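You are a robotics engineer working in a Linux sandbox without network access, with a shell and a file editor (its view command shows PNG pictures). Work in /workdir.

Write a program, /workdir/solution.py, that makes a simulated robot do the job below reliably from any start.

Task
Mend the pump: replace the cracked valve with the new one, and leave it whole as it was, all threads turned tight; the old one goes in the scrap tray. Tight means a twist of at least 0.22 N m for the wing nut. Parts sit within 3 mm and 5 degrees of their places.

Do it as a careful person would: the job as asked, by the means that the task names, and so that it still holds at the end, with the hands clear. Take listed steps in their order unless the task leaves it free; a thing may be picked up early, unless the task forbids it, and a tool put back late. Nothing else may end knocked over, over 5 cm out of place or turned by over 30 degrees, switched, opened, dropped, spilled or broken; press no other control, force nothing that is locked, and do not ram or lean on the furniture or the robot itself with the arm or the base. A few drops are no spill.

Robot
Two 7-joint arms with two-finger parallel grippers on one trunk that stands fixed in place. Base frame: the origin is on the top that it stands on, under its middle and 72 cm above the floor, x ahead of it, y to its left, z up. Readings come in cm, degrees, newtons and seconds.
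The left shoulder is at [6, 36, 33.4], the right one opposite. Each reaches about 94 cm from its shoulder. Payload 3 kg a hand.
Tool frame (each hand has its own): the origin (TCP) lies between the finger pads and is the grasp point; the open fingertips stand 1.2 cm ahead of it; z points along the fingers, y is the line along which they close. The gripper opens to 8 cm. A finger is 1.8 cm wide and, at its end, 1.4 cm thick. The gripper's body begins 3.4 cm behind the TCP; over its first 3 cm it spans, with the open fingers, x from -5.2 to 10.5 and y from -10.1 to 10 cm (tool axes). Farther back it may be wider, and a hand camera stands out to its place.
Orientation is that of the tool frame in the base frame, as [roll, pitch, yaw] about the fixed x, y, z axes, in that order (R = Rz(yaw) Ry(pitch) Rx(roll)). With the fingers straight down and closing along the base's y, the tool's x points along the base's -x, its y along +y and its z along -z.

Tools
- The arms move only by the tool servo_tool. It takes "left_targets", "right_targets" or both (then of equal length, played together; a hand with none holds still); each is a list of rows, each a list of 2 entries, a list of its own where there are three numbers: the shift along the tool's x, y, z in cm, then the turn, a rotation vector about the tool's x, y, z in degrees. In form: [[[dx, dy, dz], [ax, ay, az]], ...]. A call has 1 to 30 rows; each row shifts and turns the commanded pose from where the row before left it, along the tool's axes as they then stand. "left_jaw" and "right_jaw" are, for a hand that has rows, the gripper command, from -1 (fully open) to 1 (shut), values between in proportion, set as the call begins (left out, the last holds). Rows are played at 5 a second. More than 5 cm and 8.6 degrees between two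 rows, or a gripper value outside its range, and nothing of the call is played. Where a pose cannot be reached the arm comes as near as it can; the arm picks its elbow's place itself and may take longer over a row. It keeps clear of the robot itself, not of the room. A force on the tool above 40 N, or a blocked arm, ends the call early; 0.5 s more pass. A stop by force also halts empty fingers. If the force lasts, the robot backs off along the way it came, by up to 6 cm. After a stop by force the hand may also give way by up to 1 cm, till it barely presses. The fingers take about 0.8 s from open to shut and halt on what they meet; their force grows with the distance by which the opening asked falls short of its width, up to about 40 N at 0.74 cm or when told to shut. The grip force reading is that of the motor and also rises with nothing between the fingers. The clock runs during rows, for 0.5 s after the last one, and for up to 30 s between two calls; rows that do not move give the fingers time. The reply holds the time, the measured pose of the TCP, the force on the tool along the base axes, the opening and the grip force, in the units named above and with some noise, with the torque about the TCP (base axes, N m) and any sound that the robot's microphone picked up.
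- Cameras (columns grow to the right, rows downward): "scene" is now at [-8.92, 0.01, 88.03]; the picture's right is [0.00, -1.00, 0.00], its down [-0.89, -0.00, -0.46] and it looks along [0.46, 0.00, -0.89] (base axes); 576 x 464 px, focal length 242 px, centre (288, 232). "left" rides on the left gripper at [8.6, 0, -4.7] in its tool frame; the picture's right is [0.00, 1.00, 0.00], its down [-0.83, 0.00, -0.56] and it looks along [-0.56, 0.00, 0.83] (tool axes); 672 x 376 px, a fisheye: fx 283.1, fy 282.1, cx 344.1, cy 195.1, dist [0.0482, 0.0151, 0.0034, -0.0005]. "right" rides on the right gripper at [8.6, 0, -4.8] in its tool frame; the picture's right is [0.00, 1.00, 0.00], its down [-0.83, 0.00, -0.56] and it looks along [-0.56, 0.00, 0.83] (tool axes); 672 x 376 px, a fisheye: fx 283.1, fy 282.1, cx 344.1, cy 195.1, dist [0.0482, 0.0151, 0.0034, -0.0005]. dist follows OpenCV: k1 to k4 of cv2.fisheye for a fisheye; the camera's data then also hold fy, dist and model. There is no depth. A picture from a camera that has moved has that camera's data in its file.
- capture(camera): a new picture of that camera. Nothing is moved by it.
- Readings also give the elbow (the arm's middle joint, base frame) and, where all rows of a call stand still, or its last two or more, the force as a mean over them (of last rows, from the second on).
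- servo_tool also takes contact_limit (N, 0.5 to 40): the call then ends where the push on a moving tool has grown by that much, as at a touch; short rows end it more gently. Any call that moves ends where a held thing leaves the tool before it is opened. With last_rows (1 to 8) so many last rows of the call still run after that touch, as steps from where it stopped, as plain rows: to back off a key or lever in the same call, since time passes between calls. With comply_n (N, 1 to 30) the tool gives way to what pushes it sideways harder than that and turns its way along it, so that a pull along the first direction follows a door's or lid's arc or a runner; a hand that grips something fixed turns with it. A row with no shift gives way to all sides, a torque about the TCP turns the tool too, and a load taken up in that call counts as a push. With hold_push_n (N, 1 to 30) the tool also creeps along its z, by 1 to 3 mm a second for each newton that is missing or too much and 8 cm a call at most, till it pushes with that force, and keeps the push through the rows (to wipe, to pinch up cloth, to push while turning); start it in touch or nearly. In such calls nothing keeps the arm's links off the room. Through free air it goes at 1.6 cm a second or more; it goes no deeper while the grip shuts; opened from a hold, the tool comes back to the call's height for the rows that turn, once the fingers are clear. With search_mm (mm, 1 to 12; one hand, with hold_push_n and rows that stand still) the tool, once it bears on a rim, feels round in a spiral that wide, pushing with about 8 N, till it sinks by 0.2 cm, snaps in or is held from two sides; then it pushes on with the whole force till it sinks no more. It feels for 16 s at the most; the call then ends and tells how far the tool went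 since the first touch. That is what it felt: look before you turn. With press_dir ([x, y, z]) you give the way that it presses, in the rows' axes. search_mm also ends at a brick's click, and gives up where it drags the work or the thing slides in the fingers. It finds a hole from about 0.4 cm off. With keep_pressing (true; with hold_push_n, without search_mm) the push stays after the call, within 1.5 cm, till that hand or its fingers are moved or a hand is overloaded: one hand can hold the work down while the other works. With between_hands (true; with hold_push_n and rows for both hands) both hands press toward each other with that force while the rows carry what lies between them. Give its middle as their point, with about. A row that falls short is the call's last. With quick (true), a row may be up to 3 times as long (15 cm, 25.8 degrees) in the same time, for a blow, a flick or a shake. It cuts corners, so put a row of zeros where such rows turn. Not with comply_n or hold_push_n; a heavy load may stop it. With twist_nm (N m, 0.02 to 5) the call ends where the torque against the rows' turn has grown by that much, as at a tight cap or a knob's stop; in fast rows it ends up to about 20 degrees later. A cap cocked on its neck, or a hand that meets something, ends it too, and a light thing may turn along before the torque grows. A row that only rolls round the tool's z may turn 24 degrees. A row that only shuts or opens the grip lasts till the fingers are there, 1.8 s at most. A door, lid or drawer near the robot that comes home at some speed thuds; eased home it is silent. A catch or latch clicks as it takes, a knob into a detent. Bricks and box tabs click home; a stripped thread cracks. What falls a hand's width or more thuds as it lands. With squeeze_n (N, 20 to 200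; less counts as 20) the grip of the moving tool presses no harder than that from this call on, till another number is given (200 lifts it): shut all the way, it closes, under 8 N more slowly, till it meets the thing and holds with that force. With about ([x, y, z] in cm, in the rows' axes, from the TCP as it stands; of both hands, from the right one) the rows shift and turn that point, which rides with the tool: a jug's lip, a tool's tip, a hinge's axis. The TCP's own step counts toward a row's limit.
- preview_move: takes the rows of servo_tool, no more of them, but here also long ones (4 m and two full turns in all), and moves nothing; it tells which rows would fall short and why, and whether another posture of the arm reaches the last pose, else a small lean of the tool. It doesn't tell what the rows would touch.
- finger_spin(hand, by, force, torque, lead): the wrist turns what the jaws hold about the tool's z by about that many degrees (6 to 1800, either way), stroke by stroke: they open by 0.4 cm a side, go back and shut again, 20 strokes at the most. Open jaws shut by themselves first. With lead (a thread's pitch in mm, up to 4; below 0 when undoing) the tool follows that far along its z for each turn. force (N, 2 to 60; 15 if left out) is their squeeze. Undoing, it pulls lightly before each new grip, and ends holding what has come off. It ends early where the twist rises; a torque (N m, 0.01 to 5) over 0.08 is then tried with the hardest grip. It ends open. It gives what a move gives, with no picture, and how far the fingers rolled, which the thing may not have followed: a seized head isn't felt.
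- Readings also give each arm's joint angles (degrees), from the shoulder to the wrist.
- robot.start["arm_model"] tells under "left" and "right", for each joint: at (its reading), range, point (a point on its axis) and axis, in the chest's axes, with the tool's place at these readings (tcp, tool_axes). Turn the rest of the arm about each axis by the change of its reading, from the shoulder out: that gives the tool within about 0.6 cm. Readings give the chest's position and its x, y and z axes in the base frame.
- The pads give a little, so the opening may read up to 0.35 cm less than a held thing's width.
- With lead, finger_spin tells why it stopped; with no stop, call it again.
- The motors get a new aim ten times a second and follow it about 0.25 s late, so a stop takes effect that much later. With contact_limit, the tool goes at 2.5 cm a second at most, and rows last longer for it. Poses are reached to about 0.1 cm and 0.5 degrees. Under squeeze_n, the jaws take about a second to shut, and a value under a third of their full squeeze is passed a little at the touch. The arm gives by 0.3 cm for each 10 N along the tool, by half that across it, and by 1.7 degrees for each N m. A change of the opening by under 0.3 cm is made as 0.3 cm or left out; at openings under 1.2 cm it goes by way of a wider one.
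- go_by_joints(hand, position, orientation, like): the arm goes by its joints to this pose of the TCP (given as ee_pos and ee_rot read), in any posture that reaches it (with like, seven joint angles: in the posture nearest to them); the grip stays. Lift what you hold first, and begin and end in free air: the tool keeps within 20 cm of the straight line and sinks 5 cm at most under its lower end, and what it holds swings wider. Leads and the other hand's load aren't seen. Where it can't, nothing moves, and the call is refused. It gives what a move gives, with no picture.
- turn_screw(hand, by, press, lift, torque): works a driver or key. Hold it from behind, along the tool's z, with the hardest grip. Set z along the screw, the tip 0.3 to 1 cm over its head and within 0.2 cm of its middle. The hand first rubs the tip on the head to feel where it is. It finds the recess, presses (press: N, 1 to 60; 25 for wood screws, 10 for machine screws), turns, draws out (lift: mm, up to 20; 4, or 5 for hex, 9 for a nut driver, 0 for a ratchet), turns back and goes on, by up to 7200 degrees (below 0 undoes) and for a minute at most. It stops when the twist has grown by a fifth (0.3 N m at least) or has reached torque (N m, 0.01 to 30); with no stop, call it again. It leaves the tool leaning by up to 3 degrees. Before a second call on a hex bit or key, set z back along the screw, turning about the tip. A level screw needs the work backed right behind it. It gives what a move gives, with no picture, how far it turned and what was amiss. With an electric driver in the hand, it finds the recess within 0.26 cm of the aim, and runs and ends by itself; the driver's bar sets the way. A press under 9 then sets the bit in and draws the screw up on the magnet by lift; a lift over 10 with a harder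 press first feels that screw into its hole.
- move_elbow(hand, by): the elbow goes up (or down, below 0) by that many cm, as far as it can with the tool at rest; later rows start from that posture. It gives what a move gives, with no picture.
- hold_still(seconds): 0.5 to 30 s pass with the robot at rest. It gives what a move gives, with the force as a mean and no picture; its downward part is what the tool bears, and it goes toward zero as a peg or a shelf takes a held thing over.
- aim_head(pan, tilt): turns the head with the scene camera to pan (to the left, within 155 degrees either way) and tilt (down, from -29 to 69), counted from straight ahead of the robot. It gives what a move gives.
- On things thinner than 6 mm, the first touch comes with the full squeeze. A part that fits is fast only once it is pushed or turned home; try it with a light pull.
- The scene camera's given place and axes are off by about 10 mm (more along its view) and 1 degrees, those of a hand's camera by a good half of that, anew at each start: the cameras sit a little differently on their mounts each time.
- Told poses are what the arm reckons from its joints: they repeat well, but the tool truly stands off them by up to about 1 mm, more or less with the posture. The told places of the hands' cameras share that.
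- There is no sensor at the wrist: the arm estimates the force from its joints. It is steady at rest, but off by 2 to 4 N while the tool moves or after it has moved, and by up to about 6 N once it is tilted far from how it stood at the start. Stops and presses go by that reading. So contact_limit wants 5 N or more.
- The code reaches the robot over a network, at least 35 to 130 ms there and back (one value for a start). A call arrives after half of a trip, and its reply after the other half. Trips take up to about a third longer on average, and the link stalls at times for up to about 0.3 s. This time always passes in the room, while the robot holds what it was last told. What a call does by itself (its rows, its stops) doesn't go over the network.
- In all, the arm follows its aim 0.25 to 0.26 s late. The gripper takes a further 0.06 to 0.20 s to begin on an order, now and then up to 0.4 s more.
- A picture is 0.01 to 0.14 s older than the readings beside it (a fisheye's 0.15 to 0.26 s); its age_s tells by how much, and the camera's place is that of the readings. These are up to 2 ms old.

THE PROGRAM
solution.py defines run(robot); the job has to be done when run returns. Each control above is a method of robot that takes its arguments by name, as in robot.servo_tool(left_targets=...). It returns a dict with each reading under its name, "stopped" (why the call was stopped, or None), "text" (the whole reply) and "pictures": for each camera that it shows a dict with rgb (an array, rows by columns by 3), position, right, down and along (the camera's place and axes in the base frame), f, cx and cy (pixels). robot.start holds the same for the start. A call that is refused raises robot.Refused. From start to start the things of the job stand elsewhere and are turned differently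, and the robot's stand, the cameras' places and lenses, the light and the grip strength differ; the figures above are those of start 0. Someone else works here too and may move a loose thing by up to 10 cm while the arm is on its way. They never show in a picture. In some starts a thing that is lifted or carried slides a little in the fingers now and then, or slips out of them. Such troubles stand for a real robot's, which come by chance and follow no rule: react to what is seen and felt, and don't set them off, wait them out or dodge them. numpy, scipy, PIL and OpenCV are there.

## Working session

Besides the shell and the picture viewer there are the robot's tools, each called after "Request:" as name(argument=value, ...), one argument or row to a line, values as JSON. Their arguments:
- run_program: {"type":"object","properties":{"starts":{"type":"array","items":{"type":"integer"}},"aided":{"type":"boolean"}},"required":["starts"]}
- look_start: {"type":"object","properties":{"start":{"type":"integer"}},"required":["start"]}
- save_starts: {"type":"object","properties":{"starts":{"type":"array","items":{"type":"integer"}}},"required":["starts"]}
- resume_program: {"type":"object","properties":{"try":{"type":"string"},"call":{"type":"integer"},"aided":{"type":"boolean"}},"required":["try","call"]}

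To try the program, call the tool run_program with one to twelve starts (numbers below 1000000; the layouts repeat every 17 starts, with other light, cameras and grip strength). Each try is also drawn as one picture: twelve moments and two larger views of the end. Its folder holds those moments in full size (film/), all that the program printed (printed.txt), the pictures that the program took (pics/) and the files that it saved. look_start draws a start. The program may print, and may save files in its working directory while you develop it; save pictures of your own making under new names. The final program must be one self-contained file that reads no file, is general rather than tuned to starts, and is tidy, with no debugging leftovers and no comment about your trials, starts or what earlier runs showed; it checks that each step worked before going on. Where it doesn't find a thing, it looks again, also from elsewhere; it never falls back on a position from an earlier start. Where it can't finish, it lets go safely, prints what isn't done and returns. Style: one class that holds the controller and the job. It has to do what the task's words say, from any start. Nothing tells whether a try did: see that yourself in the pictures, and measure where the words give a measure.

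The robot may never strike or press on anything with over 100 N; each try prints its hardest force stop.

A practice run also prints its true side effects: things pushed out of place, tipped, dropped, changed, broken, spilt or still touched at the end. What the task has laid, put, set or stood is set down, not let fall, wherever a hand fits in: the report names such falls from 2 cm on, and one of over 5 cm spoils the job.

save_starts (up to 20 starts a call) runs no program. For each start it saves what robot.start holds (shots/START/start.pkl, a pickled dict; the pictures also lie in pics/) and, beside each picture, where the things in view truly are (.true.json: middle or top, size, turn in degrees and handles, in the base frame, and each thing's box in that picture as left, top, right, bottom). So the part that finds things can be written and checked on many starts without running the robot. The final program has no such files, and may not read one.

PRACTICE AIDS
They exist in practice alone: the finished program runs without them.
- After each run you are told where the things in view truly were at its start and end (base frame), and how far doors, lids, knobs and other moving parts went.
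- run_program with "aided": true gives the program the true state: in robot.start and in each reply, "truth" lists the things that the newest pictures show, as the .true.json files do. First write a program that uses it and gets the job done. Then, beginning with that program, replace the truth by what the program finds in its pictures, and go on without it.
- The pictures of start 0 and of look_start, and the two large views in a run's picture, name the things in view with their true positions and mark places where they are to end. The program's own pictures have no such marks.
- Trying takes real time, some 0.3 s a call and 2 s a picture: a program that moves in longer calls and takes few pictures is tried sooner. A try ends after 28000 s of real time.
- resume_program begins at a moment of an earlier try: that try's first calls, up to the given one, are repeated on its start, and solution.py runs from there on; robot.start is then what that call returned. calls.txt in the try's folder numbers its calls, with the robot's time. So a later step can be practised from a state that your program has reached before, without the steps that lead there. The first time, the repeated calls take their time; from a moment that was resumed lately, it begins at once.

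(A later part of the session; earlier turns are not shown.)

```bash
cd /workdir; cat dev/e8.py; cat dev/view.py; cat dev/short.sh; ls runs/010_start0 runs/010_start0/*; 
```

```text
import os
def nut_state(d, name, y):
    pic = d.snap('right', name)
    for t in pic['truth']:
        if t['name'] == 'wing nut' and abs(t['centre'][1]-y) < 2: print('   NUT', name, t['centre'], t['yaw'], t['tilt'], t['foot_top_z']); return t
def orbit(dist, n=400):
    th = np.linspace(0, 2*np.pi, n, endpoint=False)+1e-6
    P = np.stack([np.sign(np.cos(th))*1.4+dist*np.cos(th), np.sign(np.sin(th))*0.9+dist*np.sin(th)], 1)
    P = np.vstack([[1.4+dist, 0], P, [1.4+dist, 0]])
    s = np.r_[0, np.cumsum(np.linalg.norm(np.diff(P, axis=0), axis=1))]; s /= s[-1]
    return lambda u: np.stack([np.interp(u % 1, s, P[:, 0]), np.interp(u % 1, s, P[:, 1])], -1)
def crank(d, c, u0, u1, z, per=15, dist=1.25, **kw):
    f = orbit(dist); p, R = d.pose('right')
    us = np.linspace(u0, u1, int(np.ceil(abs(u1-u0)*per))+1)[1:]
    rows = []
    for u in us:
        q = np.r_[np.array(c[:2])+f(u), z]; rows.append([(R.T@(q-p)).tolist(), [0,0,0]]); p = q
    return d.call('servo_tool', 'right', right_targets=rows, **kw)
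def plunger_out(d):
    d.go('right', [30,0,40], down(45)); d.go('right', [17,10,32], down(90))
    d.go('right', [17,10,25.2], down(90), step=2); d.jaw('right', 0, n=1, squeeze_n=200)
    d.go('right', [17,10,39], down(90), step=3); d.go('right', [42,-20,39], down(90)); d.go('right', [42,-20,17], down(90))
    d.go('right', [42,-20,15.35], down(90), step=0.4); d.jaw('right', 5, n=1); d.go('right', [42,-20,30], down(90))
def torque_curve(d, c, sgn, yaw, n, step):
    for k in range(n):
        d.last = d.r.servo_tool(right_targets=[[[0,0,0],[0,0,sgn*step]]]+[[[0,0,0],[0,0,0]]]*2); L = d.last
        extra = [l for l in L['text'].split('\n') if not l.startswith(('left', 'right', 't:', 'chest', 'head pan'))]
        print('TQ', k, L['right_ee_rot'][2], L['right_ft_torque'], L['right_contact_force'], L['right_grip_width'], L['stopped'], extra)
        if k % 4 == 3: nut_state(d, f'tq{k}', c[1])

def run(robot):
    d = Dev(robot); start = int(os.getcwd().split('start')[-1]); v = start//17
    plunger_out(d)
    c = np.array([17, 3.6, 0])
    def spin_off(c, tag):
        d.go('right', c+[2.65,0,30], down(90), right_jaw=1); d.go('right', c+[2.65,0,21.6], down(90), step=2)
        crank(d, c, 0, 0.3, 21.6, per=40)
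        for k in range(3): crank(d, c, 2*k+0.3, 2*k+2.3, 21.6)
        d.go('right', d.pose('right')[0]+[0,0,3], down(90))
        d.go('right', c+[0,0,25], down(90), right_jaw=0.25)
        t = nut_state(d, tag+'c', c[1]); yaw = (t['yaw']-30) % 180+30
        d.go('right', c+[0,0,25], down(yaw)); d.go('right', c+[0,0,21.1], down(yaw), step=1); d.jaw('right', 0, n=1)
        nut_state(d, tag+'g', c[1])
        d.go('right', c+[0,0,23], down(yaw), step=0.3, contact_limit=8)
        nut_state(d, tag+'d', c[1]); return yaw
    def look(name, cam, tgt):
        p, R = d.camera_pose(np.array(cam, float), tgt); d.go('right', p, R); truth(d.snap('right', name), ['barrel', 'valve', 'nut'])
    if v == 0:
        for i, c in enumerate([np.array([17,3.6,0]), np.array([17,16.4,0])]):
            yaw = spin_off(c, f'n{i}')
            d.go('right', c+[0,0,30], down(yaw)); s = np.array([32,-2+8*i,0])
            d.go('right', s+[0,0,30], down(90)); d.go('right', s+[0,0,3], down(90)); d.go('right', s+[0,0,1.5], down(90), step=0.4)
            d.jaw('right', 3, n=1); d.snap('right', f'set{i}a'); d.go('right', s+[0,0,5], down(90)); truth(d.snap('right', f'set{i}'), ['nut'])
            if i == 0:
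                d.go('right', s+[0,0,6], down(10)); d.go('right', s+[0,0,1.8], down(10), right_jaw=-1); d.snap('right', 'nside0')
                d.go('right', s+[-2,0,2.0], down(10)); d.snap('right', 'nside1'); d.go('right', s+[0,0,8], down(10))
            d.go('right', s+[0,0,30], down(90), right_jaw=-1)
        d.go('right', [17,10,28], down(90)); d.snap('right', 'b0')
        d.go('right', [17,10,24], down(132)); d.snap('right', 'b1')
        d.go('right', [17,10,18.3], down(132), step=1.5); d.snap('right', 'b2'); d.jaw('right', 0, n=1)
        d.snap('right', 'b3')
        d.go('right', [17,10,21.3], down(132), step=0.4); truth(d.snap('right', 'b4'), ['barrel', 'valve'])
        d.go('right', [17,10,36], down(132), step=2); truth(d.snap('right', 'b5'), ['barrel', 'valve'])
        d.go('right', [48,0,36], down(132)); d.go('right', [48,0,14.5], down(132)); d.go('right', [48,0,12.95], down(132), step=0.4); d.jaw('right', 8, n=1)
        d.go('right', [48,0,22], down(132), step=2); truth(d.snap('right', 'b6'), ['barrel'])
        d.go('right', [48,0,30], down(90)); d.go('right', [17,10,30], down(90)); d.snap('right', 's0')
        d.go('right', [17,10,25], down(128)); d.snap('right', 's1')
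        d.go('right', [17,10,14], down(128), step=2, right_jaw=0); d.snap('right', 's2')
        d.go('right', [17,10,7.1], down(128), step=1.5); d.snap('right', 's3'); d.jaw('right', 0, n=1); d.snap('right', 's4')
        d.go('right', [17,10,11], down(128), step=1); truth(d.snap('right', 's5'), ['valve'])
        d.go('right', [17,10,28], down(128), step=3)
        d.go('right', [28,-10,28], down(128));  d.go('right', [28,-10,4], down(128)); d.go('right', [28,-10,2.1], down(128), step=0.4); d.jaw('right', 5, n=1)
        d.go('right', [28,-10,6], down(128)); truth(d.snap('right', 's6'), ['valve']); d.go('right', [28,-10,28], down(128))
        d.go('right', [17,10,28], down(128)); d.snap('right', 's7'); d.go('right', [17,10,10], down(128), step=2); d.snap('right', 's8')
        d.go('right', [17,10,30], down(128), step=3)
    else:
        yaw = spin_off(c, 'n')
        yaw2 = yaw + (70 if yaw < 110 else -70)
        d.go('right', c+[0,0,23], down(yaw2)); nut_state(d, 'up', c[1])
        off = np.array([0.15, 0.0, 0]) if v == 3 else 0
        d.go('right', c+off+[0,0,21.1], down(yaw2), step=0.2, contact_limit=10); nut_state(d, 'on', c[1])
        if v == 2:
            d.call('servo_tool', 'right', right_targets=[[[0,0,0],[0,0,8]]]*6, hold_push_n=4); nut_state(d, 'on2', c[1])
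        d.jaw('right', 3, n=1); d.go('right', c+[0,0,25]); d.go('right', c+[0,0,25], down(90), right_jaw=1)
        t = nut_state(d, 'on3', c[1]); u = ((t['yaw']+90) % 180)/360
        f = orbit(1.25); d.go('right', np.r_[c[:2]+f(u), 25], down(90)); d.go('right', np.r_[c[:2]+f(u), 21.6], down(90), step=1)
        for k in range(4):
            crank(d, c, u, u-1, 21.6); u -= 1; nut_state(d, f'in{k}', c[1])
        for k in range(6):
            L = crank(d, c, u, u-0.5, 21.6, per=40, contact_limit=15); u -= 0.5; nut_state(d, f'slow{k}', c[1])
            if L['stopped']: break
        p = d.pose('right')[0]; r = p[:2]-c[:2]; 
        g = f(u+0.25)
        t = np.array([np.sign(r[1]), 0, 0.])
        for k in range(8):
            d.call('servo_tool', 'right', right_targets=[[(d.pose('right')[1].T@t*0.1).tolist(), [0,0,0]]]+[[[0,0,0],[0,0,0]]]*2); nut_state(d, f'push{k}', c[1])
    print('.'+' '*1500+'.')
import sys, pickle, numpy as np, cv2
def load(p):
    if p.endswith('.pkl'): return pickle.load(open(p,'rb'))['rgb'][:,:,::-1].copy()
    return cv2.imread(p)
if __name__=='__main__':
    out, scale, cols = sys.argv[1], float(sys.argv[2]), int(sys.argv[3])
    ims=[]
    for a in sys.argv[4:]:
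        f,*c = a.split(':')
        im=load(f)
        if c:
            x0,y0,x1,y1=map(int,c[0].split(',')); im=im[y0:y1,x0:x1]
        ims.append(cv2.resize(im,None,fx=scale,fy=scale,interpolation=cv2.INTER_CUBIC))
    H=max(i.shape[0] for i in ims); W=max(i.shape[1] for i in ims)
    rows=(len(ims)+cols-1)//cols
    M=np.zeros((H*rows,W*cols,3),np.uint8)
    for k,i in enumerate(ims): M[H*(k//cols):H*(k//cols)+i.shape[0],W*(k%cols):W*(k%cols)+i.shape[1]]=i
    cv2.imwrite(out,M)
#!/bin/bash
grep -v 'TEXT: \["right joints' $1 | grep -v "TEXT: \['stops so" | sed 's/ q \[[^]]*\]//; s/ pics \[\]//; s/ stopped None//; s/ right t / /; s/servo_tool/st/; s/, /,/g; s/stopped stopped in/!/; s/(right hand)//' | cut -c1-${2:-170}
runs/010_start0/b0.pkl
runs/010_start0/b1.pkl
runs/010_start0/b2.pkl
runs/010_start0/b3.pkl
runs/010_start0/b4.pkl
runs/010_start0/b5.pkl
runs/010_start0/b6.pkl
runs/010_start0/calls.txt
runs/010_start0/film.png
runs/010_start0/n0c.pkl
runs/010_start0/n0d.pkl
runs/010_start0/n0g.pkl
runs/010_start0/n1c.pkl
runs/010_start0/n1d.pkl
runs/010_start0/n1g.pkl
runs/010_start0/nside0.pkl
runs/010_start0/nside1.pkl
runs/010_start0/printed.txt
runs/010_start0/s0.pkl
runs/010_start0/s1.pkl
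runs/010_start0/s2.pkl
runs/010_start0/s3.pkl
runs/010_start0/s4.pkl
runs/010_start0/s5.pkl
runs/010_start0/s6.pkl
runs/010_start0/s7.pkl
runs/010_start0/s8.pkl
runs/010_start0/set0.pkl
runs/010_start0/set0a.pkl
runs/010_start0/set1.pkl
runs/010_start0/set1a.pkl
runs/010_start0/solution.py

runs/010_start0:
b0.pkl
b1.pkl
b2.pkl
b3.pkl
b4.pkl
b5.pkl
b6.pkl
calls.txt
film
film.png
n0c.pkl
n0d.pkl
n0g.pkl
n1c.pkl
n1d.pkl
n1g.pkl
nside0.pkl
nside1.pkl
pics
printed.txt
s0.pkl
s1.pkl
s2.pkl
s3.pkl
s4.pkl
s5.pkl
s6.pkl
s7.pkl
s8.pkl
set0.pkl
set0a.pkl
set1.pkl
set1a.pkl
solution.py

runs/010_start0/film:
00_0s.png
01_12s.png
02_33s.png
03_46s.png
04_59s.png
05_75s.png
06_87s.png
07_106s.png
08_120s.png
09_134s.png
10_159s.png
11_171s.png

runs/010_start0/pics:
000_left.json
000_left.png
000_right.json
000_right.png
000_scene.json
000_scene.png
026_right.json
026_right.png
031_right.json
031_right.png
033_right.json
033_right.png
040_right.json
040_right.png
043_right.json
043_right.png
046_right.json
046_right.png
049_right.json
049_right.png
065_right.json
065_right.png
070_right.json
070_right.png
072_right.json
072_right.png
079_right.json
079_right.png
081_right.json
081_right.png
085_right.json
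085_right.png
087_right.json
087_right.png
089_right.json
089_right.png
092_right.json
092_right.png
094_right.json
094_right.png
096_right.json
096_right.png
103_right.json
103_right.png
107_right.json
107_right.png
109_right.json
109_right.png
111_right.json
111_right.png
114_right.json
114_right.png
116_right.json
116_right.png
118_right.json
118_right.png
126_right.json
126_right.png
129_right.json
129_right.png
132_right.json
132_right.png
```

```bash
cd /workdir; bash dev/short.sh runs/010_start0/printed.txt 200 | grep -v '^ right' | head -120; grep -n 'stopped' runs/010_start0/printed.txt | grep -v 'stopped None' | cut -c1-400
```

```text
 2.3 pos [29.94,-0.01,40.01] rot [-179.9,-0.2,-135.1] F [-1.0,-1.3,1.3] T [-0.05,-0.3,0.13] w 8.0 gf 0.1
 4.2 pos [16.99,10.0,32.03] rot [-179.9,0.1,-89.7] F [0.3,-1.7,1.1] T [0.24,0.1,0.04] w 8.0 gf 0.1
 5.6 pos [17.04,10.03,25.17] rot [180.0,0.2,-89.9] F [-1.1,-1.6,1.9] T [0.11,-0.08,0.07] w 8.0 gf 0.0
jaw 7.2 pos [17.05,10.04,25.16] rot [180.0,0.2,-90.0] F [-0.7,-1.5,2.4] T [0.11,-0.06,0.09] w 1.72 gf 39.9
 8.9 pos [16.94,10.02,39.06] rot [180.0,-0.2,-90.4] F [-2.2,-1.2,-1.6] T [0.02,-0.26,-0.01] w 1.72 gf 40.0
 12.0 pos [42.19,-19.87,38.92] rot [179.8,0.1,-89.6] F [-2.5,-0.6,-1.6] T [0.03,-0.3,-0.06] w 1.72 gf 40.0
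 13.7 pos [42.07,-19.95,17.01] rot [-179.8,0.1,-90.1] F [-2.2,-1.1,-0.6] T [0.06,-0.25,0.18] w 1.72 gf 40.4
 15.3 pos [42.03,-19.98,15.41] rot [-179.8,0.1,-90.1] F [-1.5,-1.7,-0.6] T [0.12,-0.17,0.2] w 1.72 gf 40.2
jaw 16.7 pos [42.03,-19.98,15.41] rot [-179.8,0.1,-90.1] F [-1.4,-1.6,0.8] T [0.17,-0.11,0.25] w 5.02 gf 0.0
 18.8 pos [42.08,-19.98,29.93] rot [179.8,-0.4,-90.1] F [-1.4,-2.3,0.0] T [0.31,-0.26,0.23] w 5.02 gf 0.1
 21.1 pos [19.56,3.57,30.04] rot [-179.8,0.1,-89.9] F [-1.8,-2.2,0.8] T [0.18,-0.1,0.07] w 0.0 gf 30.8
 22.9 pos [19.62,3.53,21.65] rot [180.0,0.1,-89.9] F [-1.7,-0.6,0.7] T [0.07,-0.11,0.04] w 0.0 gf 31.1
st 25.9 pos [16.24,5.76,21.65] rot [-179.9,0.1,-89.9] F [-0.4,-1.2,0.5] T [0.06,-0.14,0.1] w 0.0 gf 30.8
st 32.6 pos [16.11,5.75,21.52] rot [-179.9,0.1,-89.9] F [-0.5,-2.0,1.9] T [0.31,-0.07,0.22] w 0.0 gf 30.8
st 39.2 pos [16.13,5.72,21.62] rot [-179.9,0.1,-89.9] F [-1.4,-1.7,1.0] T [0.17,-0.02,0.23] w 0.0 gf 31.4
st 45.8 pos [16.18,5.73,21.57] rot [-179.9,0.1,-89.9] F [0.0,-1.1,1.0] T [-0.06,-0.06,0.18] w 0.0 gf 31.2
 46.8 pos [16.17,5.77,24.62] rot [179.6,-0.2,-90.3] F [-1.5,-2.8,1.0] T [0.36,-0.25,-0.08] w 0.0 gf 31.1
 48.1 pos [16.99,3.62,24.98] rot [-179.9,0.0,-89.8] F [-2.5,-1.2,0.3] T [0.16,-0.25,0.07] w 3.0 gf 0.1
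   NUT n0c [17.0,3.6,20.8] -32.0 0 [19.6,22.0]
 50.5 pos [16.98,3.58,25.0] rot [-179.9,0.0,-32.1] F [-2.3,0.1,2.5] T [0.08,-0.3,0.14] w 3.0 gf 0.1
 51.9 pos [16.98,3.61,21.11] rot [-179.9,0.0,-32.2] F [-2.1,-2.0,2.0] T [0.3,-0.31,0.01] w 3.0 gf 0.3
jaw 52.9 pos [16.98,3.61,21.1] rot [-179.8,0.0,-32.2] F [-2.1,-1.9,1.7] T [0.31,-0.29,0.03] w 1.5 gf 39.8
   NUT n0g [17.0,3.6,20.9] -32.0 0 [19.7,22.1]
 55.0 pos [16.99,3.58,22.98] rot [-179.8,0.1,-31.7] F [-1.7,-1.6,0.0] T [0.27,-0.1,0.09] w 1.5 gf 40.2
   NUT n0d [17.0,3.6,22.7] -32.0 0 [21.5,23.9]
 56.2 pos [17.06,3.59,29.98] rot [179.8,-0.2,-32.2] F [-0.4,0.3,-0.3] T [-0.06,0.07,0.14] w 1.5 gf 40.0
 58.6 pos [32.06,-1.95,29.92] rot [179.8,0.2,-89.8] F [-1.7,-1.3,0.7] T [0.08,-0.17,0.11] w 1.5 gf 39.9
 60.5 pos [31.93,-1.99,2.98] rot [-179.8,-0.1,-89.8] F [-0.9,-2.1,0.0] T [0.17,-0.23,0.21] w 1.5 gf 40.4
 61.9 pos [32.02,-2.0,1.51] rot [179.8,-0.2,-90.1] F [-0.9,-2.0,0.4] T [0.14,-0.13,0.16] w 1.5 gf 40.0
jaw 62.9 pos [32.01,-2.0,1.51] rot [179.8,-0.2,-90.1] F [-0.9,-2.1,0.6] T [0.14,-0.13,0.17] w 3.0 gf 0.0
 63.9 pos [32.0,-2.02,5.08] rot [180.0,0.0,-90.1] F [-0.6,-0.9,-1.3] T [0.04,-0.11,0.05] w 3.0 gf 0.0
       * wing nut [17.0,16.4,20.1] [3.8,1.6,2.4] -90.0 0 [18.9,21.3] {}
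       * wing nut [32.0,-2.0,1.2] [3.8,1.6,2.4] -90.0 0 [0.0,2.4] {}
 66.6 pos [32.0,-1.95,5.86] rot [179.8,0.0,-170.3] F [-1.3,-0.9,0.2] T [0.19,-0.1,0.12] w 3.0 gf 0.0
 68.0 pos [31.98,-2.07,1.83] rot [-180.0,-0.2,-169.7] F [-2.2,-0.8,2.4] T [0.07,-0.26,0.19] w 8.0 gf 0.1
 68.9 pos [30.01,-1.99,2.0] rot [180.0,0.1,-170.2] F [-1.3,-1.1,1.6] T [0.16,-0.16,0.16] w 8.0 gf 0.0
 70.1 pos [31.95,-2.01,8.02] rot [-180.0,0.2,-170.0] F [-1.0,-2.2,-0.6] T [0.3,-0.18,-0.03] w 8.0 gf 0.0
 72.9 pos [32.06,-1.98,30.07] rot [179.7,0.0,-89.8] F [-0.8,-1.9,-0.2] T [0.22,-0.05,0.07] w 8.0 gf 0.0
 75.3 pos [19.67,16.36,29.94] rot [-179.9,-0.2,-90.1] F [-1.9,-0.3,1.0] T [-0.09,-0.19,0.13] w 0.0 gf 20.1
 77.6 pos [19.61,16.48,21.52] rot [-180.0,0.1,-90.0] F [-1.6,-1.8,2.7] T [0.32,-0.26,0.16] w 0.0 gf 20.4
st 80.7 pos [16.07,18.56,21.64] rot [-179.9,0.1,-90.0] F [-0.2,0.3,1.7] T [0.04,-0.07,0.19] w 0.0 gf 20.1
st 87.3 pos [16.17,18.52,21.58] rot [-179.9,0.1,-90.0] F [-1.3,-0.9,1.5] T [0.01,-0.13,0.01] w 0.0 gf 19.4
st 93.9 pos [16.17,18.49,21.56] rot [-179.9,0.1,-90.1] F [0.1,-0.4,2.4] T [0.06,-0.01,0.05] w 0.0 gf 19.9
st 100.6 pos [16.13,18.57,21.66] rot [-179.9,0.1,-90.0] F [-1.4,-0.9,0.9] T [0.09,-0.17,0.12] w 0.0 gf 20.2
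 101.4 pos [16.15,18.5,24.61] rot [-180.0,0.1,-90.1] F [-0.9,-0.6,0.4] T [0.0,-0.05,0.05] w 0.0 gf 20.1
 102.7 pos [16.96,16.42,25.05] rot [-179.9,-0.2,-90.0] F [-2.3,-0.9,1.0] T [-0.13,-0.21,0.21] w 3.0 gf 0.1
   NUT n1c [17.0,16.4,20.8] -35.0 0 [19.6,22.0]
 104.9 pos [17.06,16.4,24.97] rot [-179.7,0.1,-34.9] F [-1.7,1.0,0.5] T [0.03,-0.15,0.07] w 3.0 gf 0.0
 106.3 pos [17.01,16.33,21.04] rot [179.8,-0.2,-35.1] F [-1.0,-0.1,1.0] T [0.0,-0.09,0.19] w 3.0 gf 0.0
jaw 107.3 pos [17.02,16.42,21.06] rot [179.7,0.1,-35.0] F [-0.7,-0.8,0.4] T [0.0,-0.05,0.16] w 1.5 gf 39.8
   NUT n1g [17.0,16.4,20.9] -35.0 0 [19.7,22.1]
 109.5 pos [17.03,16.43,23.06] rot [179.7,0.1,-35.0] F [-1.4,-0.5,-1.2] T [0.07,-0.13,0.07] w 1.5 gf 39.9
   NUT n1d [17.0,16.4,22.9] -35.0 0 [21.7,24.1]
 110.7 pos [16.87,16.31,29.99] rot [-179.8,-0.2,-35.1] F [0.0,-1.3,0.1] T [0.17,0.04,0.03] w 1.5 gf 39.9
 112.7 pos [32.13,6.09,30.01] rot [-179.9,0.0,-89.6] F [-2.6,-0.4,0.2] T [0.04,-0.33,0.0] w 1.5 gf 39.9
 115.0 pos [32.46,6.26,3.89] rot [-179.7,0.9,-90.6] F [-0.3,-1.4,-0.9] T [0.09,-0.08,-0.01] w 1.5 gf 39.5 ! row 7 : the arm was blocked; the commanded pose is now the measured one
 116.1 pos [32.62,6.33,3.82] rot [-179.6,1.1,-90.7] F [-1.2,-1.8,-0.9] T [0.2,-0.13,0.14] w 1.5 gf 40.4 ! row 3 : the arm was blocked; the commanded pose is now the measured one
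jaw 117.1 pos [32.63,6.33,3.82] rot [-179.6,1.1,-90.7] F [-1.1,-1.9,-0.5] T [0.21,-0.13,0.16] w 3.0 gf 0.2
 118.1 pos [31.99,5.98,5.01] rot [-180.0,0.1,-90.2] F [0.4,-2.0,-0.5] T [0.12,0.11,0.22] w 3.0 gf 0.0
       * wing nut [32.7,6.4,1.2] [3.8,1.6,2.4] -90.0 0 [0.0,2.4] {}
       * wing nut [32.0,-2.0,1.2] [3.8,1.6,2.4] -90.0 0 [0.0,2.4] {}
 120.1 pos [32.01,6.02,30.04] rot [-179.9,0.1,-89.9] F [-1.2,-0.9,-0.5] T [0.05,0.0,-0.02] w 7.99 gf 0.0
 121.7 pos [16.96,9.99,27.94] rot [-179.8,0.0,-89.9] F [-1.4,-1.9,0.0] T [0.21,-0.08,0.21] w 7.99 gf 0.0
 123.6 pos [16.96,9.98,23.94] rot [179.6,-0.1,-47.8] F [-0.7,-1.8,1.8] T [0.15,-0.23,0.2] w 7.99 gf 0.0
 125.2 pos [16.97,10.02,18.28] rot [179.8,0.2,-48.0] F [-1.5,-0.7,1.4] T [0.03,-0.1,0.11] w 7.99 gf 0.0
jaw 127.0 pos [16.99,9.99,18.32] rot [-179.8,0.0,-48.0] F [-2.1,-1.1,1.4] T [0.09,-0.27,0.06] w 6.13 gf 39.9
 129.4 pos [17.01,10.05,21.38] rot [180.0,0.2,-48.0] F [-1.3,-1.5,-6.6] T [0.21,-0.26,0.08] w 6.13 gf 39.5
       * new valve [11.8,-11.1,1.1] [5.0,5.0,2.1] -87.0 0 [0.0,2.1] {}
       * pump barrel [13.9,10.1,15.6] [15.8,12.3,14.5] -90.0 0 [8.4,22.9] {}
       * cracked valve [17.0,10.0,6.1] [5.0,5.0,2.1] -90.0 0 [5.0,7.1] {}
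 131.8 pos [17.01,9.98,35.93] rot [179.7,-0.2,-48.0] F [-0.6,-2.3,-8.3] T [0.29,-0.26,0.04] w 6.13 gf 39.8
       * new valve [11.8,-11.1,1.1] [5.0,5.0,2.1] -87.0 0 [0.0,2.1] {}
       * pump barrel [13.9,10.0,30.2] [15.8,12.3,14.5] -90.0 0 [22.9,37.5] {}
       * cracked valve [17.0,10.0,6.1] [5.0,5.0,2.1] -90.0 0 [5.0,7.1] {}
 134.1 pos [47.95,-0.13,35.98] rot [-179.7,-0.1,-48.3] F [-2.0,-1.0,-5.2] T [0.1,-0.31,0.15] w 6.13 gf 39.7
 135.8 pos [47.91,0.03,14.5] rot [-180.0,0.1,-47.8] F [-2.4,-2.4,-5.0] T [0.13,-0.34,0.08] w 6.13 gf 39.7
 137.2 pos [48.03,0.01,13.01] rot [179.9,0.1,-47.8] F [-2.4,-1.3,-5.3] T [0.22,-0.36,0.04] w 6.13 gf 40.2
jaw 138.2 pos [48.03,0.02,13.03] rot [180.0,0.1,-48.3] F [-2.1,-1.0,0.6] T [0.15,-0.28,-0.02] w 8.0 gf 0.1
 139.8 pos [47.98,-0.01,21.97] rot [-180.0,0.1,-47.8] F [-2.5,-2.4,-0.4] T [0.14,-0.27,0.12] w 8.0 gf 0.1
       * pump barrel [45.0,0.1,7.3] [15.8,12.3,14.5] -91.0 0 [0.0,14.5] {}
 141.8 pos [47.97,-0.0,30.0] rot [-179.9,0.0,-90.1] F [-1.3,-1.4,1.2] T [0.1,-0.22,0.12] w 8.0 gf 0.0
 144.2 pos [16.93,9.93,29.96] rot [-179.8,0.0,-89.9] F [-1.5,-1.7,0.7] T [0.17,-0.21,0.14] w 8.0 gf 0.1
 146.0 pos [17.1,9.96,25.01] rot [179.6,0.0,-52.0] F [-1.3,-2.0,2.3] T [0.27,-0.23,0.09] w 8.0 gf 0.0
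 147.9 pos [17.01,10.09,14.02] rot [-179.8,-0.1,-52.0] F [-0.9,-0.5,2.1] T [0.07,-0.03,0.02] w 4.0 gf 0.0
 149.9 pos [16.92,10.01,7.23] rot [-179.9,-0.1,-51.9] F [-0.8,-1.4,2.9] T [0.07,-0.14,0.2] w 4.0 gf 0.1 ! row 5 : the force on the tool passed its limit at 40 N (the readings are from after the stop);
jaw 151.3 pos [16.92,10.01,7.23] rot [-179.9,-0.1,-51.9] F [-1.3,-0.7,1.0] T [0.07,-0.19,0.08] w 2.48 gf 40.1
 152.8 pos [17.02,9.95,11.0] rot [-179.9,-0.1,-51.9] F [-1.6,-2.1,-0.4] T [0.18,-0.23,0.22] w 2.48 gf 39.6
       * new valve [11.8,-11.1,1.1] [5.0,5.0,2.1] -87.0 0 [0.0,2.1] {}
       * cracked valve [17.1,9.9,9.8] [5.0,5.0,2.1] -90.0 0 [8.8,10.9] {}
 154.8 pos [17.03,10.1,27.97] rot [-179.9,-0.1,-51.9] F [-0.9,-3.5,-1.5] T [0.34,-0.07,0.16] w 2.48 gf 40.0
 156.8 pos [27.88,-10.15,27.95] rot [179.7,0.2,-52.4] F [-1.1,-0.2,-0.2] T [-0.06,-0.08,0.17] w 2.48 gf 40.0
 158.6 pos [28.01,-9.98,3.93] rot [-180.0,0.1,-51.9] F [-1.5,-0.5,-0.4] T [0.02,-0.2,0.2] w 2.48 gf 40.2
 160.3 pos [28.05,-9.88,2.36] rot [-179.8,0.2,-51.8] F [-2.2,0.3,6.9] T [0.07,0.01,0.01] w 2.48 gf 40.0
jaw 162.0 pos [28.05,-9.87,2.35] rot [-179.9,0.2,-51.8] F [-1.6,-1.1,1.1] T [0.19,-0.05,0.08] w 4.98 gf 0.0
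 162.8 pos [27.97,-10.11,5.8] rot [-179.8,-0.5,-52.4] F [-1.1,-1.4,-0.1] T [0.15,-0.07,0.05] w 4.98 gf 0.1
       * new valve [11.8,-11.1,1.1] [5.0,5.0,2.1] -87.0 0 [0.0,2.1] {}
       * cracked valve [28.1,-9.9,1.1] [5.0,5.0,2.1] -88.0 0 [0.0,2.1] {}
 164.7 pos [28.15,-9.98,28.02] rot [179.8,0.1,-51.9] F [-1.7,-1.6,1.6] T [0.12,-0.31,0.04] w 4.98 gf 0.1
 166.7 pos [16.87,10.05,27.97] rot [179.8,0.1,-51.9] F [-0.8,-2.0,-0.1] T [0.13,-0.04,0.11] w 4.98 gf 0.1
 169.2 pos [17.13,10.04,10.03] rot [-179.9,-0.2,-52.0] F [-1.7,-2.1,1.8] T [0.21,-0.11,0.09] w 4.98 gf 0.1
 171.3 pos [17.0,9.92,29.91] rot [179.9,0.2,-52.0] F [-0.3,-1.5,-0.4] T [0.13,0.08,0.03] w 4.98 gf 0.1
.                                                                                                                                                                                                       
103: right t 115.0 pos [32.46, 6.26, 3.89] rot [-179.7, 0.9, -90.6] F [-0.3, -1.4, -0.9] T [0.09, -0.08, -0.01] w 1.5 gf 39.5 q [62.9, 25.5, -4.0, 136.5, 6.6, 17.2, -36.5] stopped stopped in row 7 (right hand): the arm was blocked; the commanded pose is now the measured one pics []
104:     TEXT: ["right joints allow a turn about the tool's z of: [190.0, -220.0]", 'the right forearm leant on something, up to 74 N', 'stops so far: 1', 'stopped in row 7 (right hand): the arm was blocked; the commanded pose is now the measured one']
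105: right t 116.1 pos [32.62, 6.33, 3.82] rot [-179.6, 1.1, -90.7] F [-1.2, -1.8, -0.9] T [0.2, -0.13, 0.14] w 1.5 gf 40.4 q [62.8, 25.7, -4.0, 136.4, 6.6, 16.9, -36.4] stopped stopped in row 3 (right hand): the arm was blocked; the commanded pose is now the measured one pics []
106:     TEXT: ["right joints allow a turn about the tool's z of: [190.0, -220.0]", 'the right forearm leant on something, up to 16 N', 'stops so far: 2', 'stopped in row 3 (right hand): the arm was blocked; the commanded pose is now the measured one']
152: right t 149.9 pos [16.92, 10.01, 7.23] rot [-179.9, -0.1, -51.9] F [-0.8, -1.4, 2.9] T [0.07, -0.14, 0.2] w 4.0 gf 0.1 q [81.2, 17.5, -4.0, 142.1, 3.2, 20.3, -53.7] stopped stopped in row 5 (right hand): the force on the tool passed its limit at 40 N (the readings are from after the stop); the commanded pose is now the measured one pics []
153:     TEXT: ["right joints allow a turn about the tool's z of: [200.0, -200.0]", 'stops so far: 3, the hardest at 40 N', 'stopped in row 5 (right hand): the force on the tool passed its limit at 40 N (the readings are from after the stop); the commanded pose is now the measured one']
```

View /workdir/runs/010_start0/film.png

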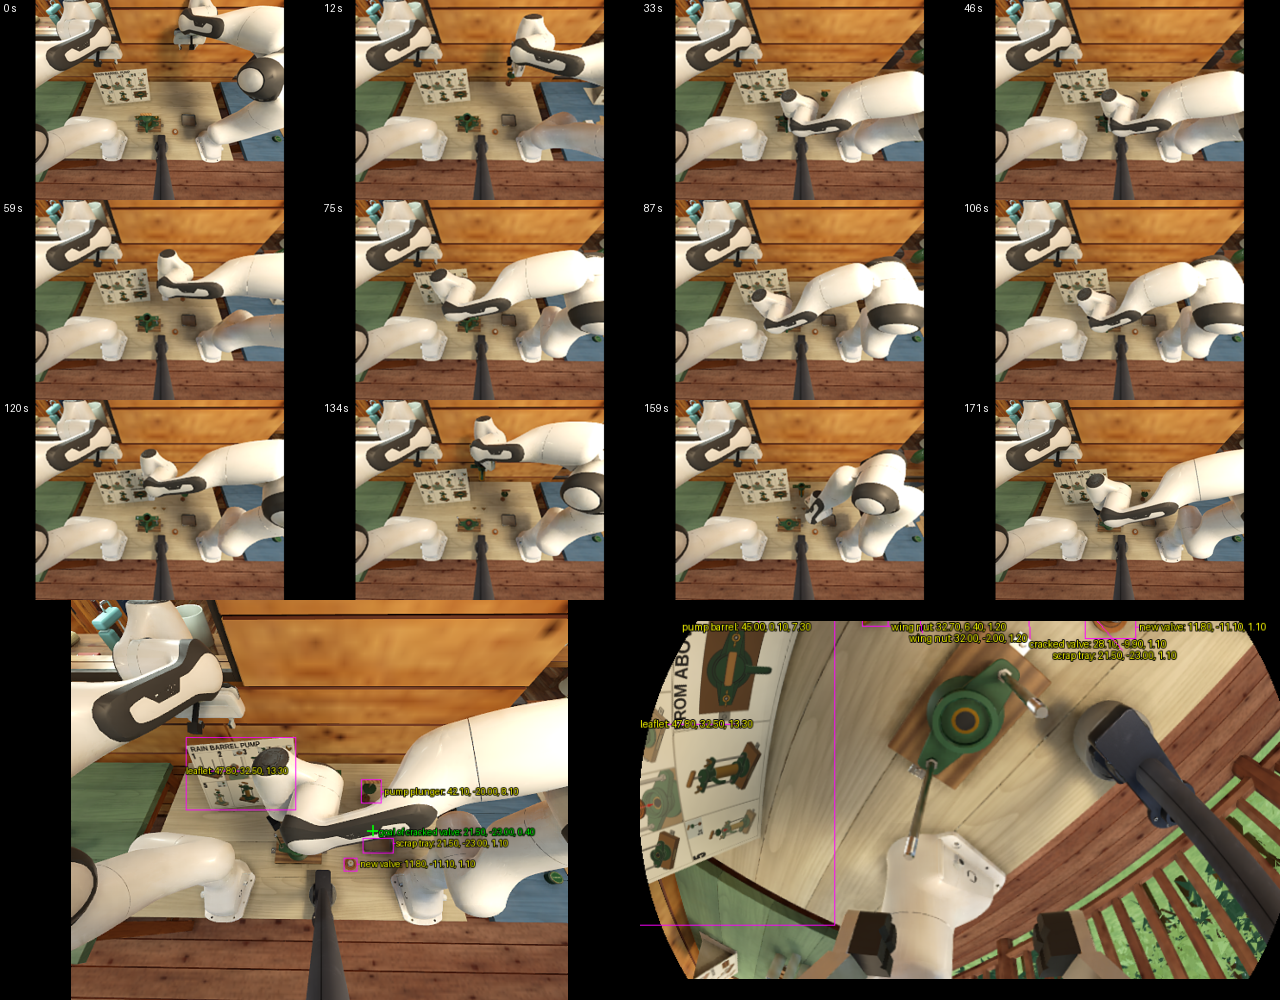

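```bash
cd /workdir; R=runs/010_start0; python3 dev/view.py /tmp/a.png 1 2 $R/b0.pkl $R/b1.pkl $R/b2.pkl $R/b3.pkl $R/b4.pkl $R/b5.pkl $R/b6.pkl $R/s0.pkl; python3 dev/view.py /tmp/b.png 1 2 $R/s1.pkl $R/s2.pkl $R/s3.pkl $R/s4.pkl $R/s5.pkl $R/s6.pkl $R/s7.pkl $R/s8.pkl; python3 dev/view.py /tmp/c.png 1 2 $R/n0c.pkl $R/n0g.pkl $R/n0d.pkl $R/set0a.pkl $R/set0.pkl $R/nside0.pkl $R/nside1.pkl $R/set1.pkl
```

```text
(no output)
```

View /tmp/a.png

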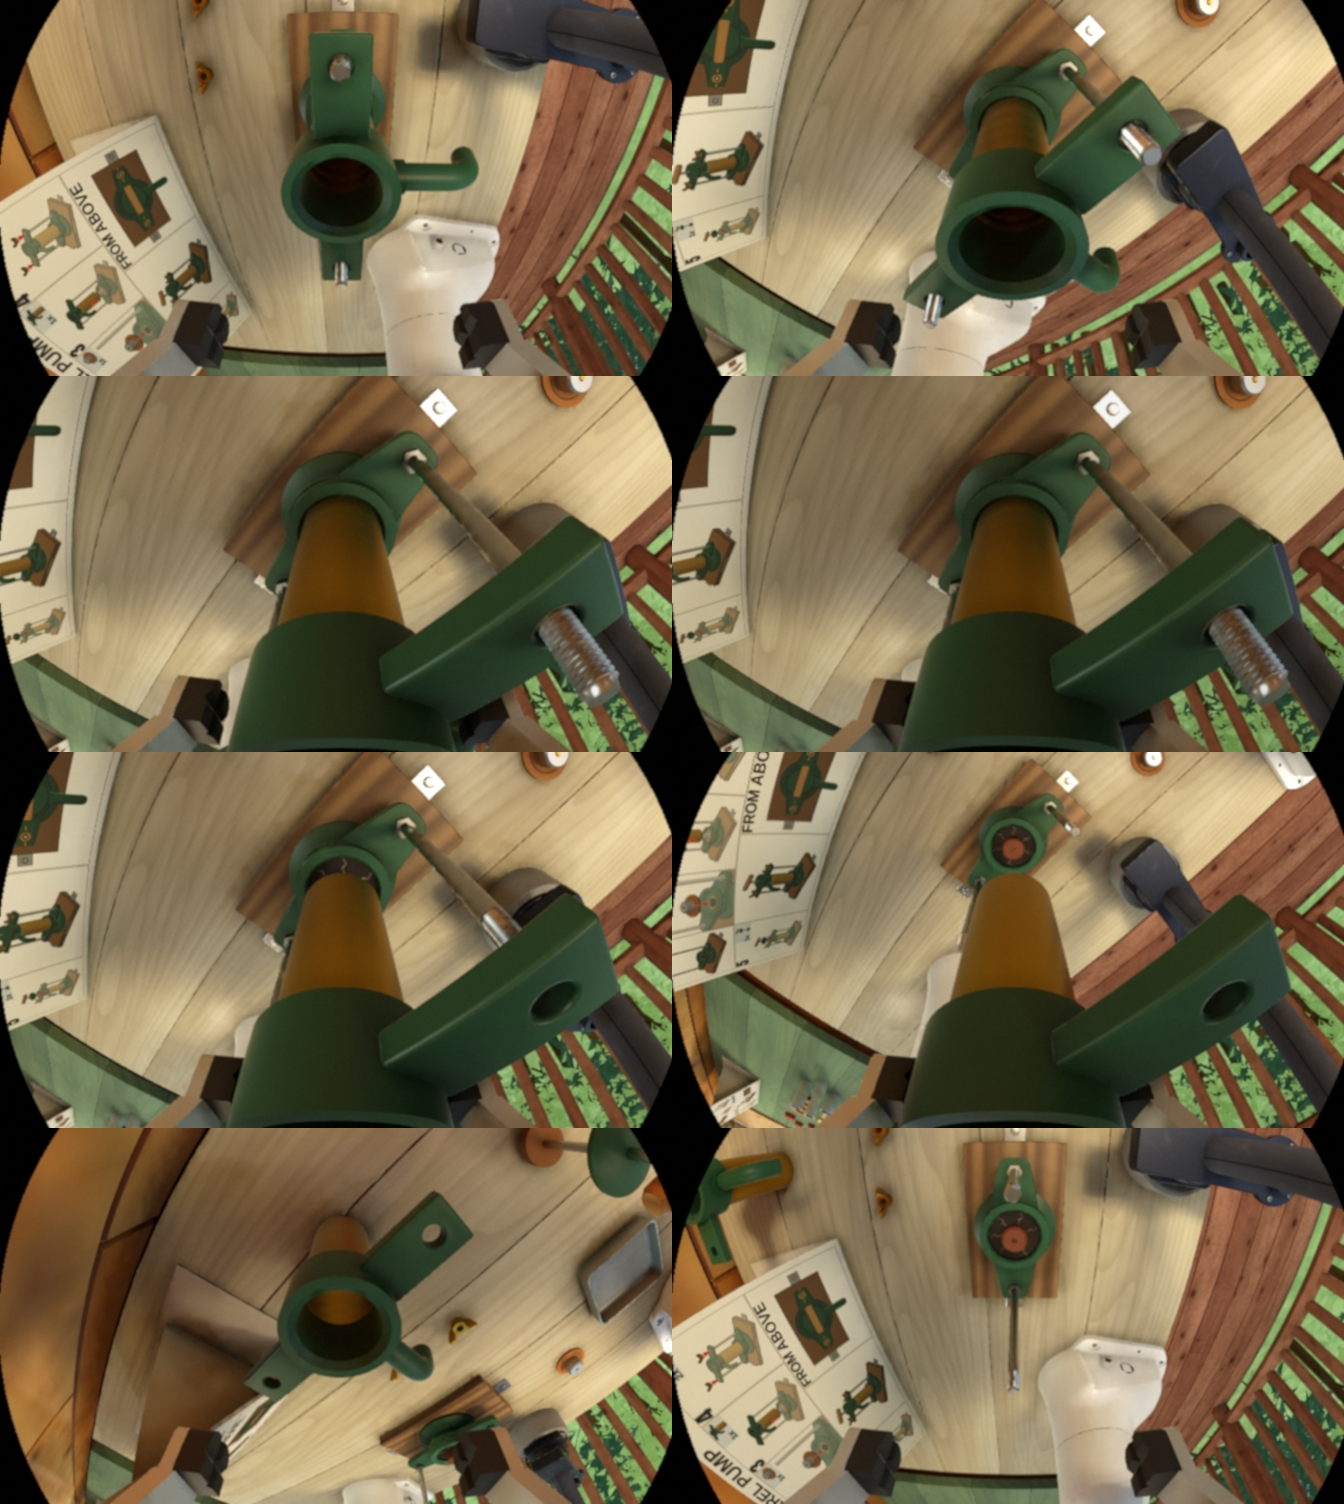

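View /tmp/b.png

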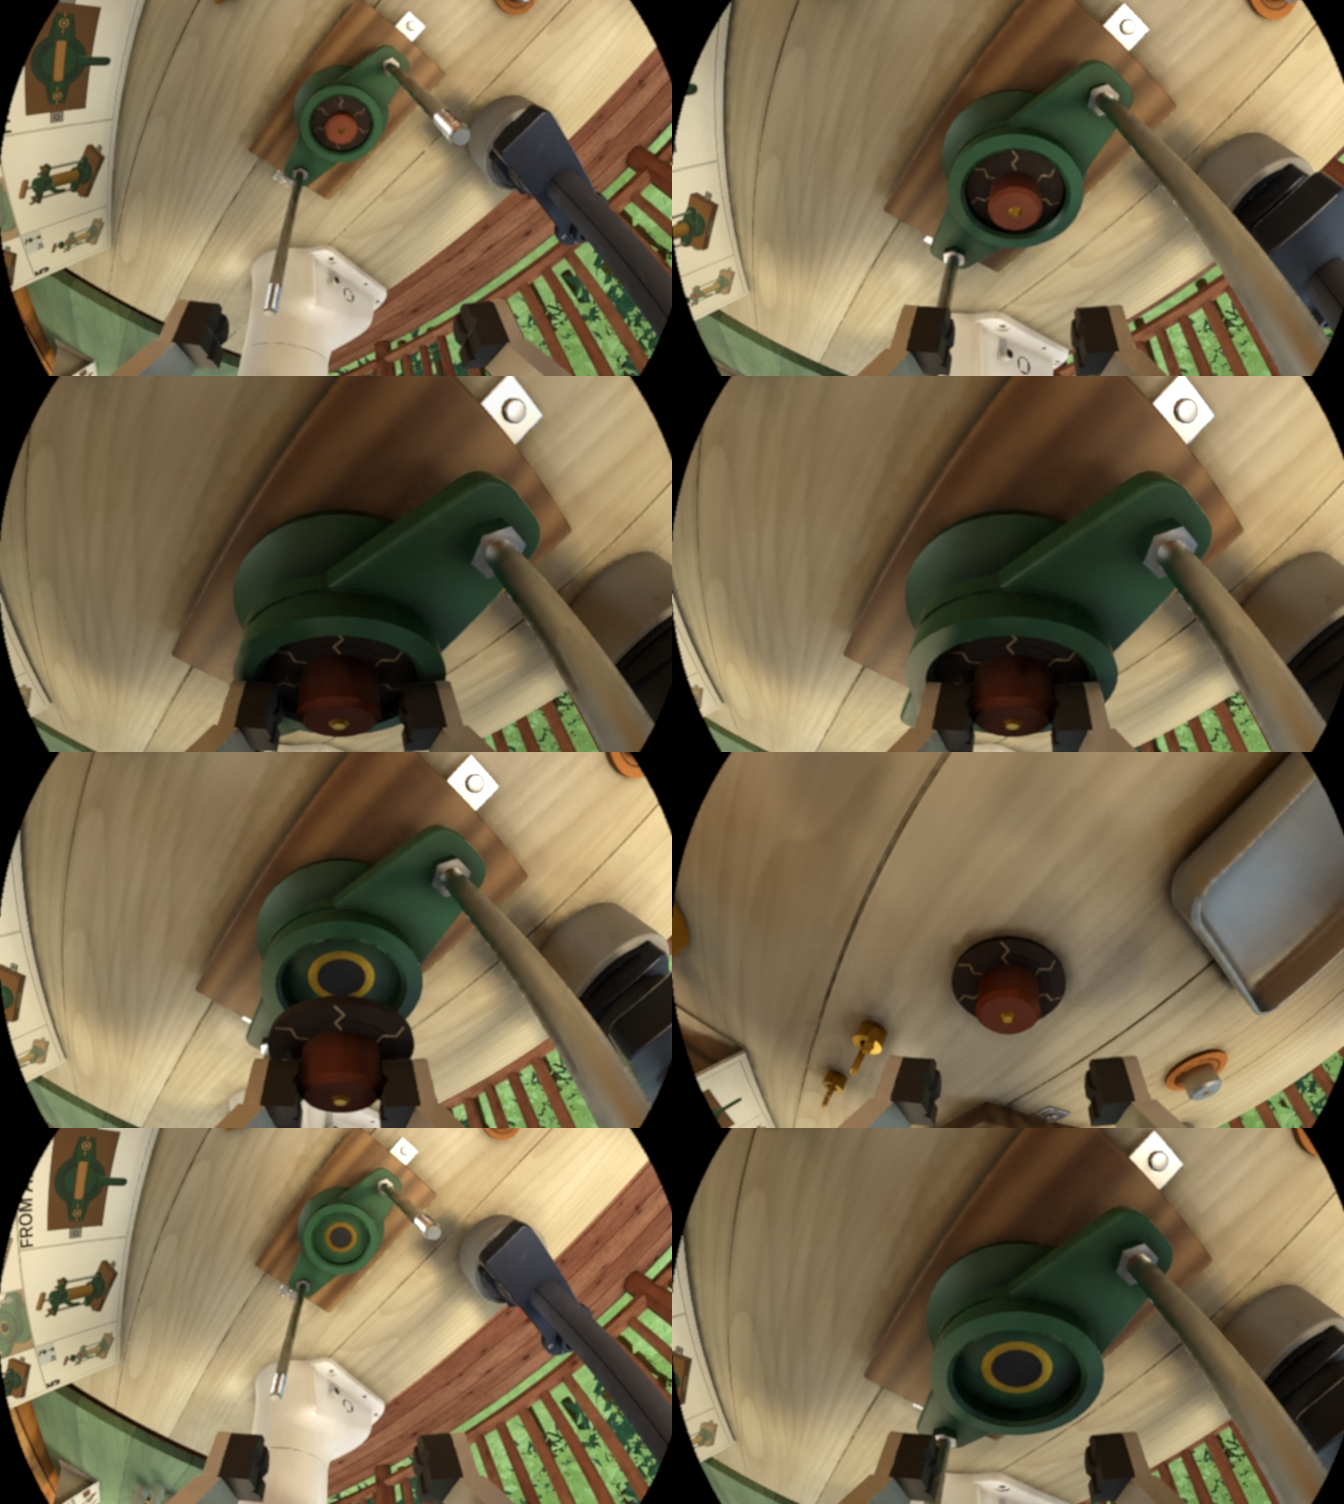

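View /tmp/c.png

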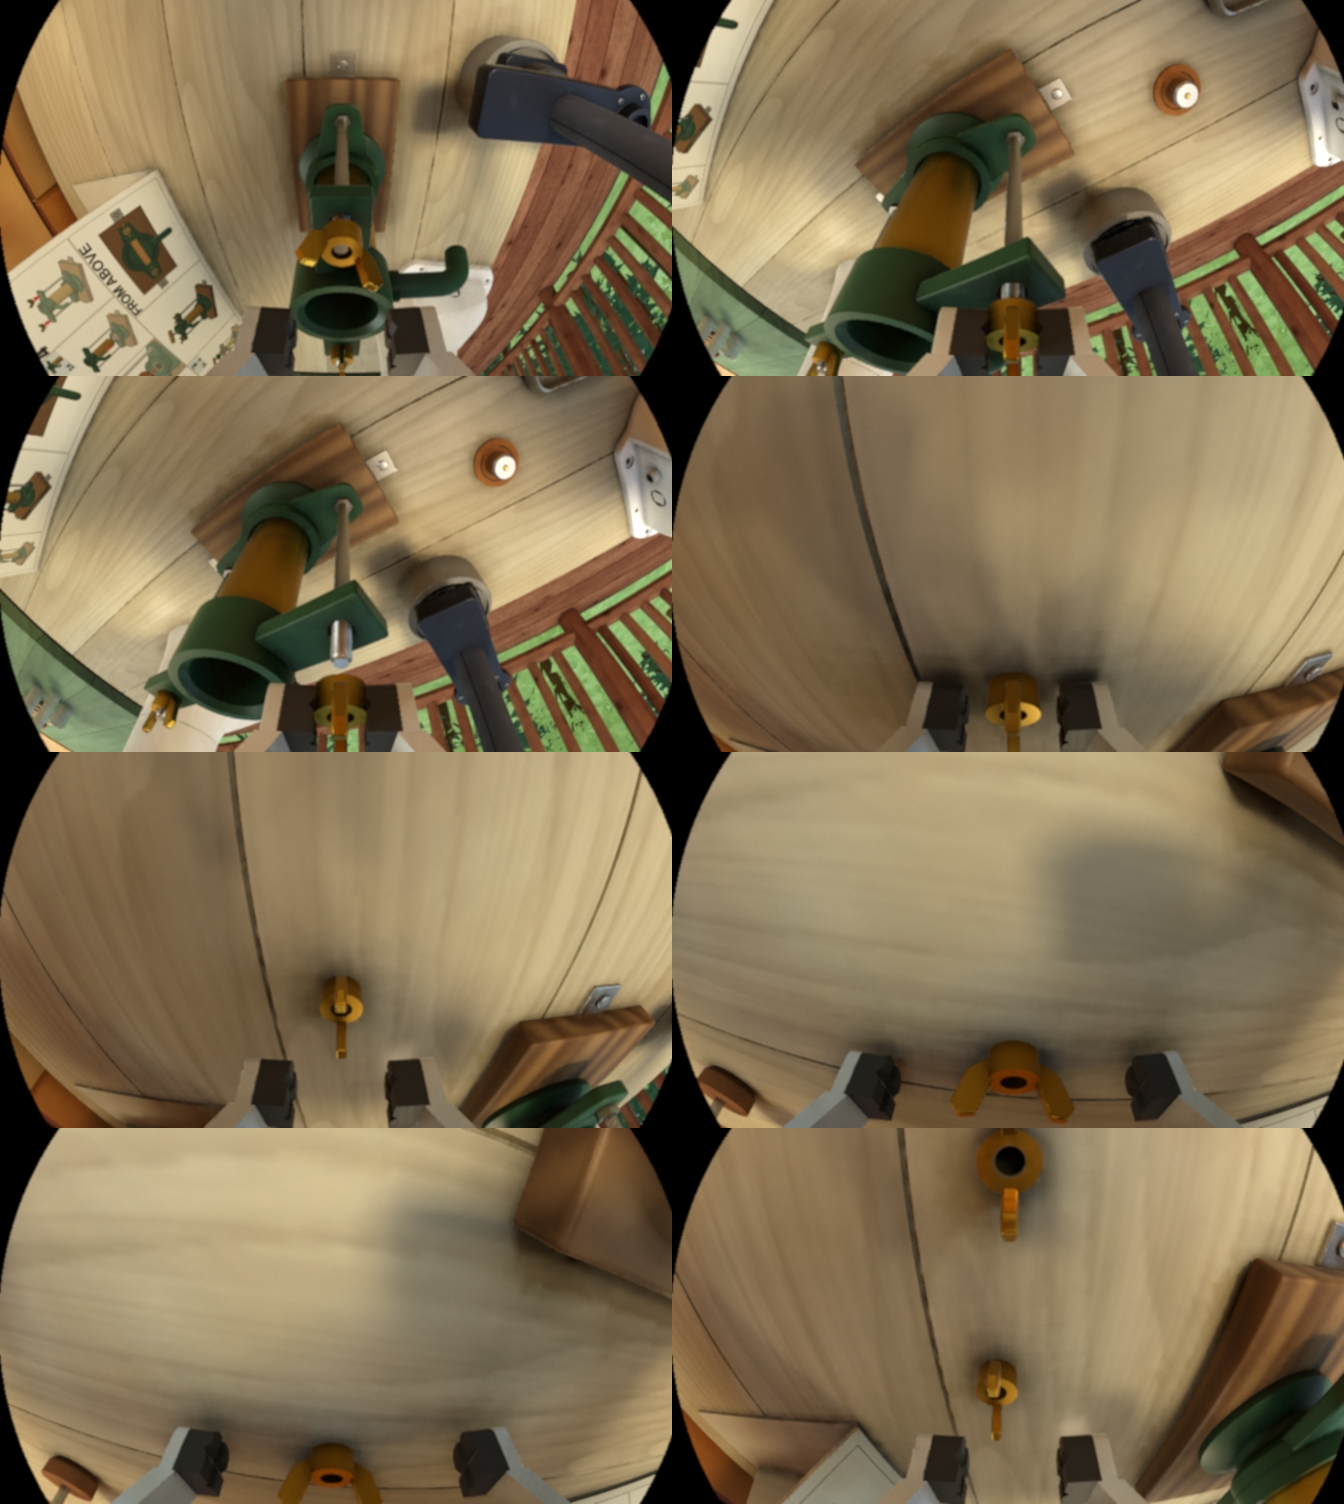

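```bash
cd /workdir; ls shots/0 shots/0/pics; python3 dev/view.py /tmp/a.png 0.8 4 $(for i in 0 1 2 3 4 5 6 7 8 9 10 11 12 13 14 15; do echo shots/$i/pics/000_scene.png; done); nproc; python3 -c "import cv2,scipy,numpy;print(cv2.__version__,scipy.__version__,numpy.__version__)"
```

```text
shots/0:
pics
start.pkl

shots/0/pics:
000_left.json
000_left.png
000_left.true.json
000_right.json
000_right.png
000_right.true.json
000_scene.json
000_scene.png
000_scene.true.json
2
4.12.0 1.16.1 2.3.5
```

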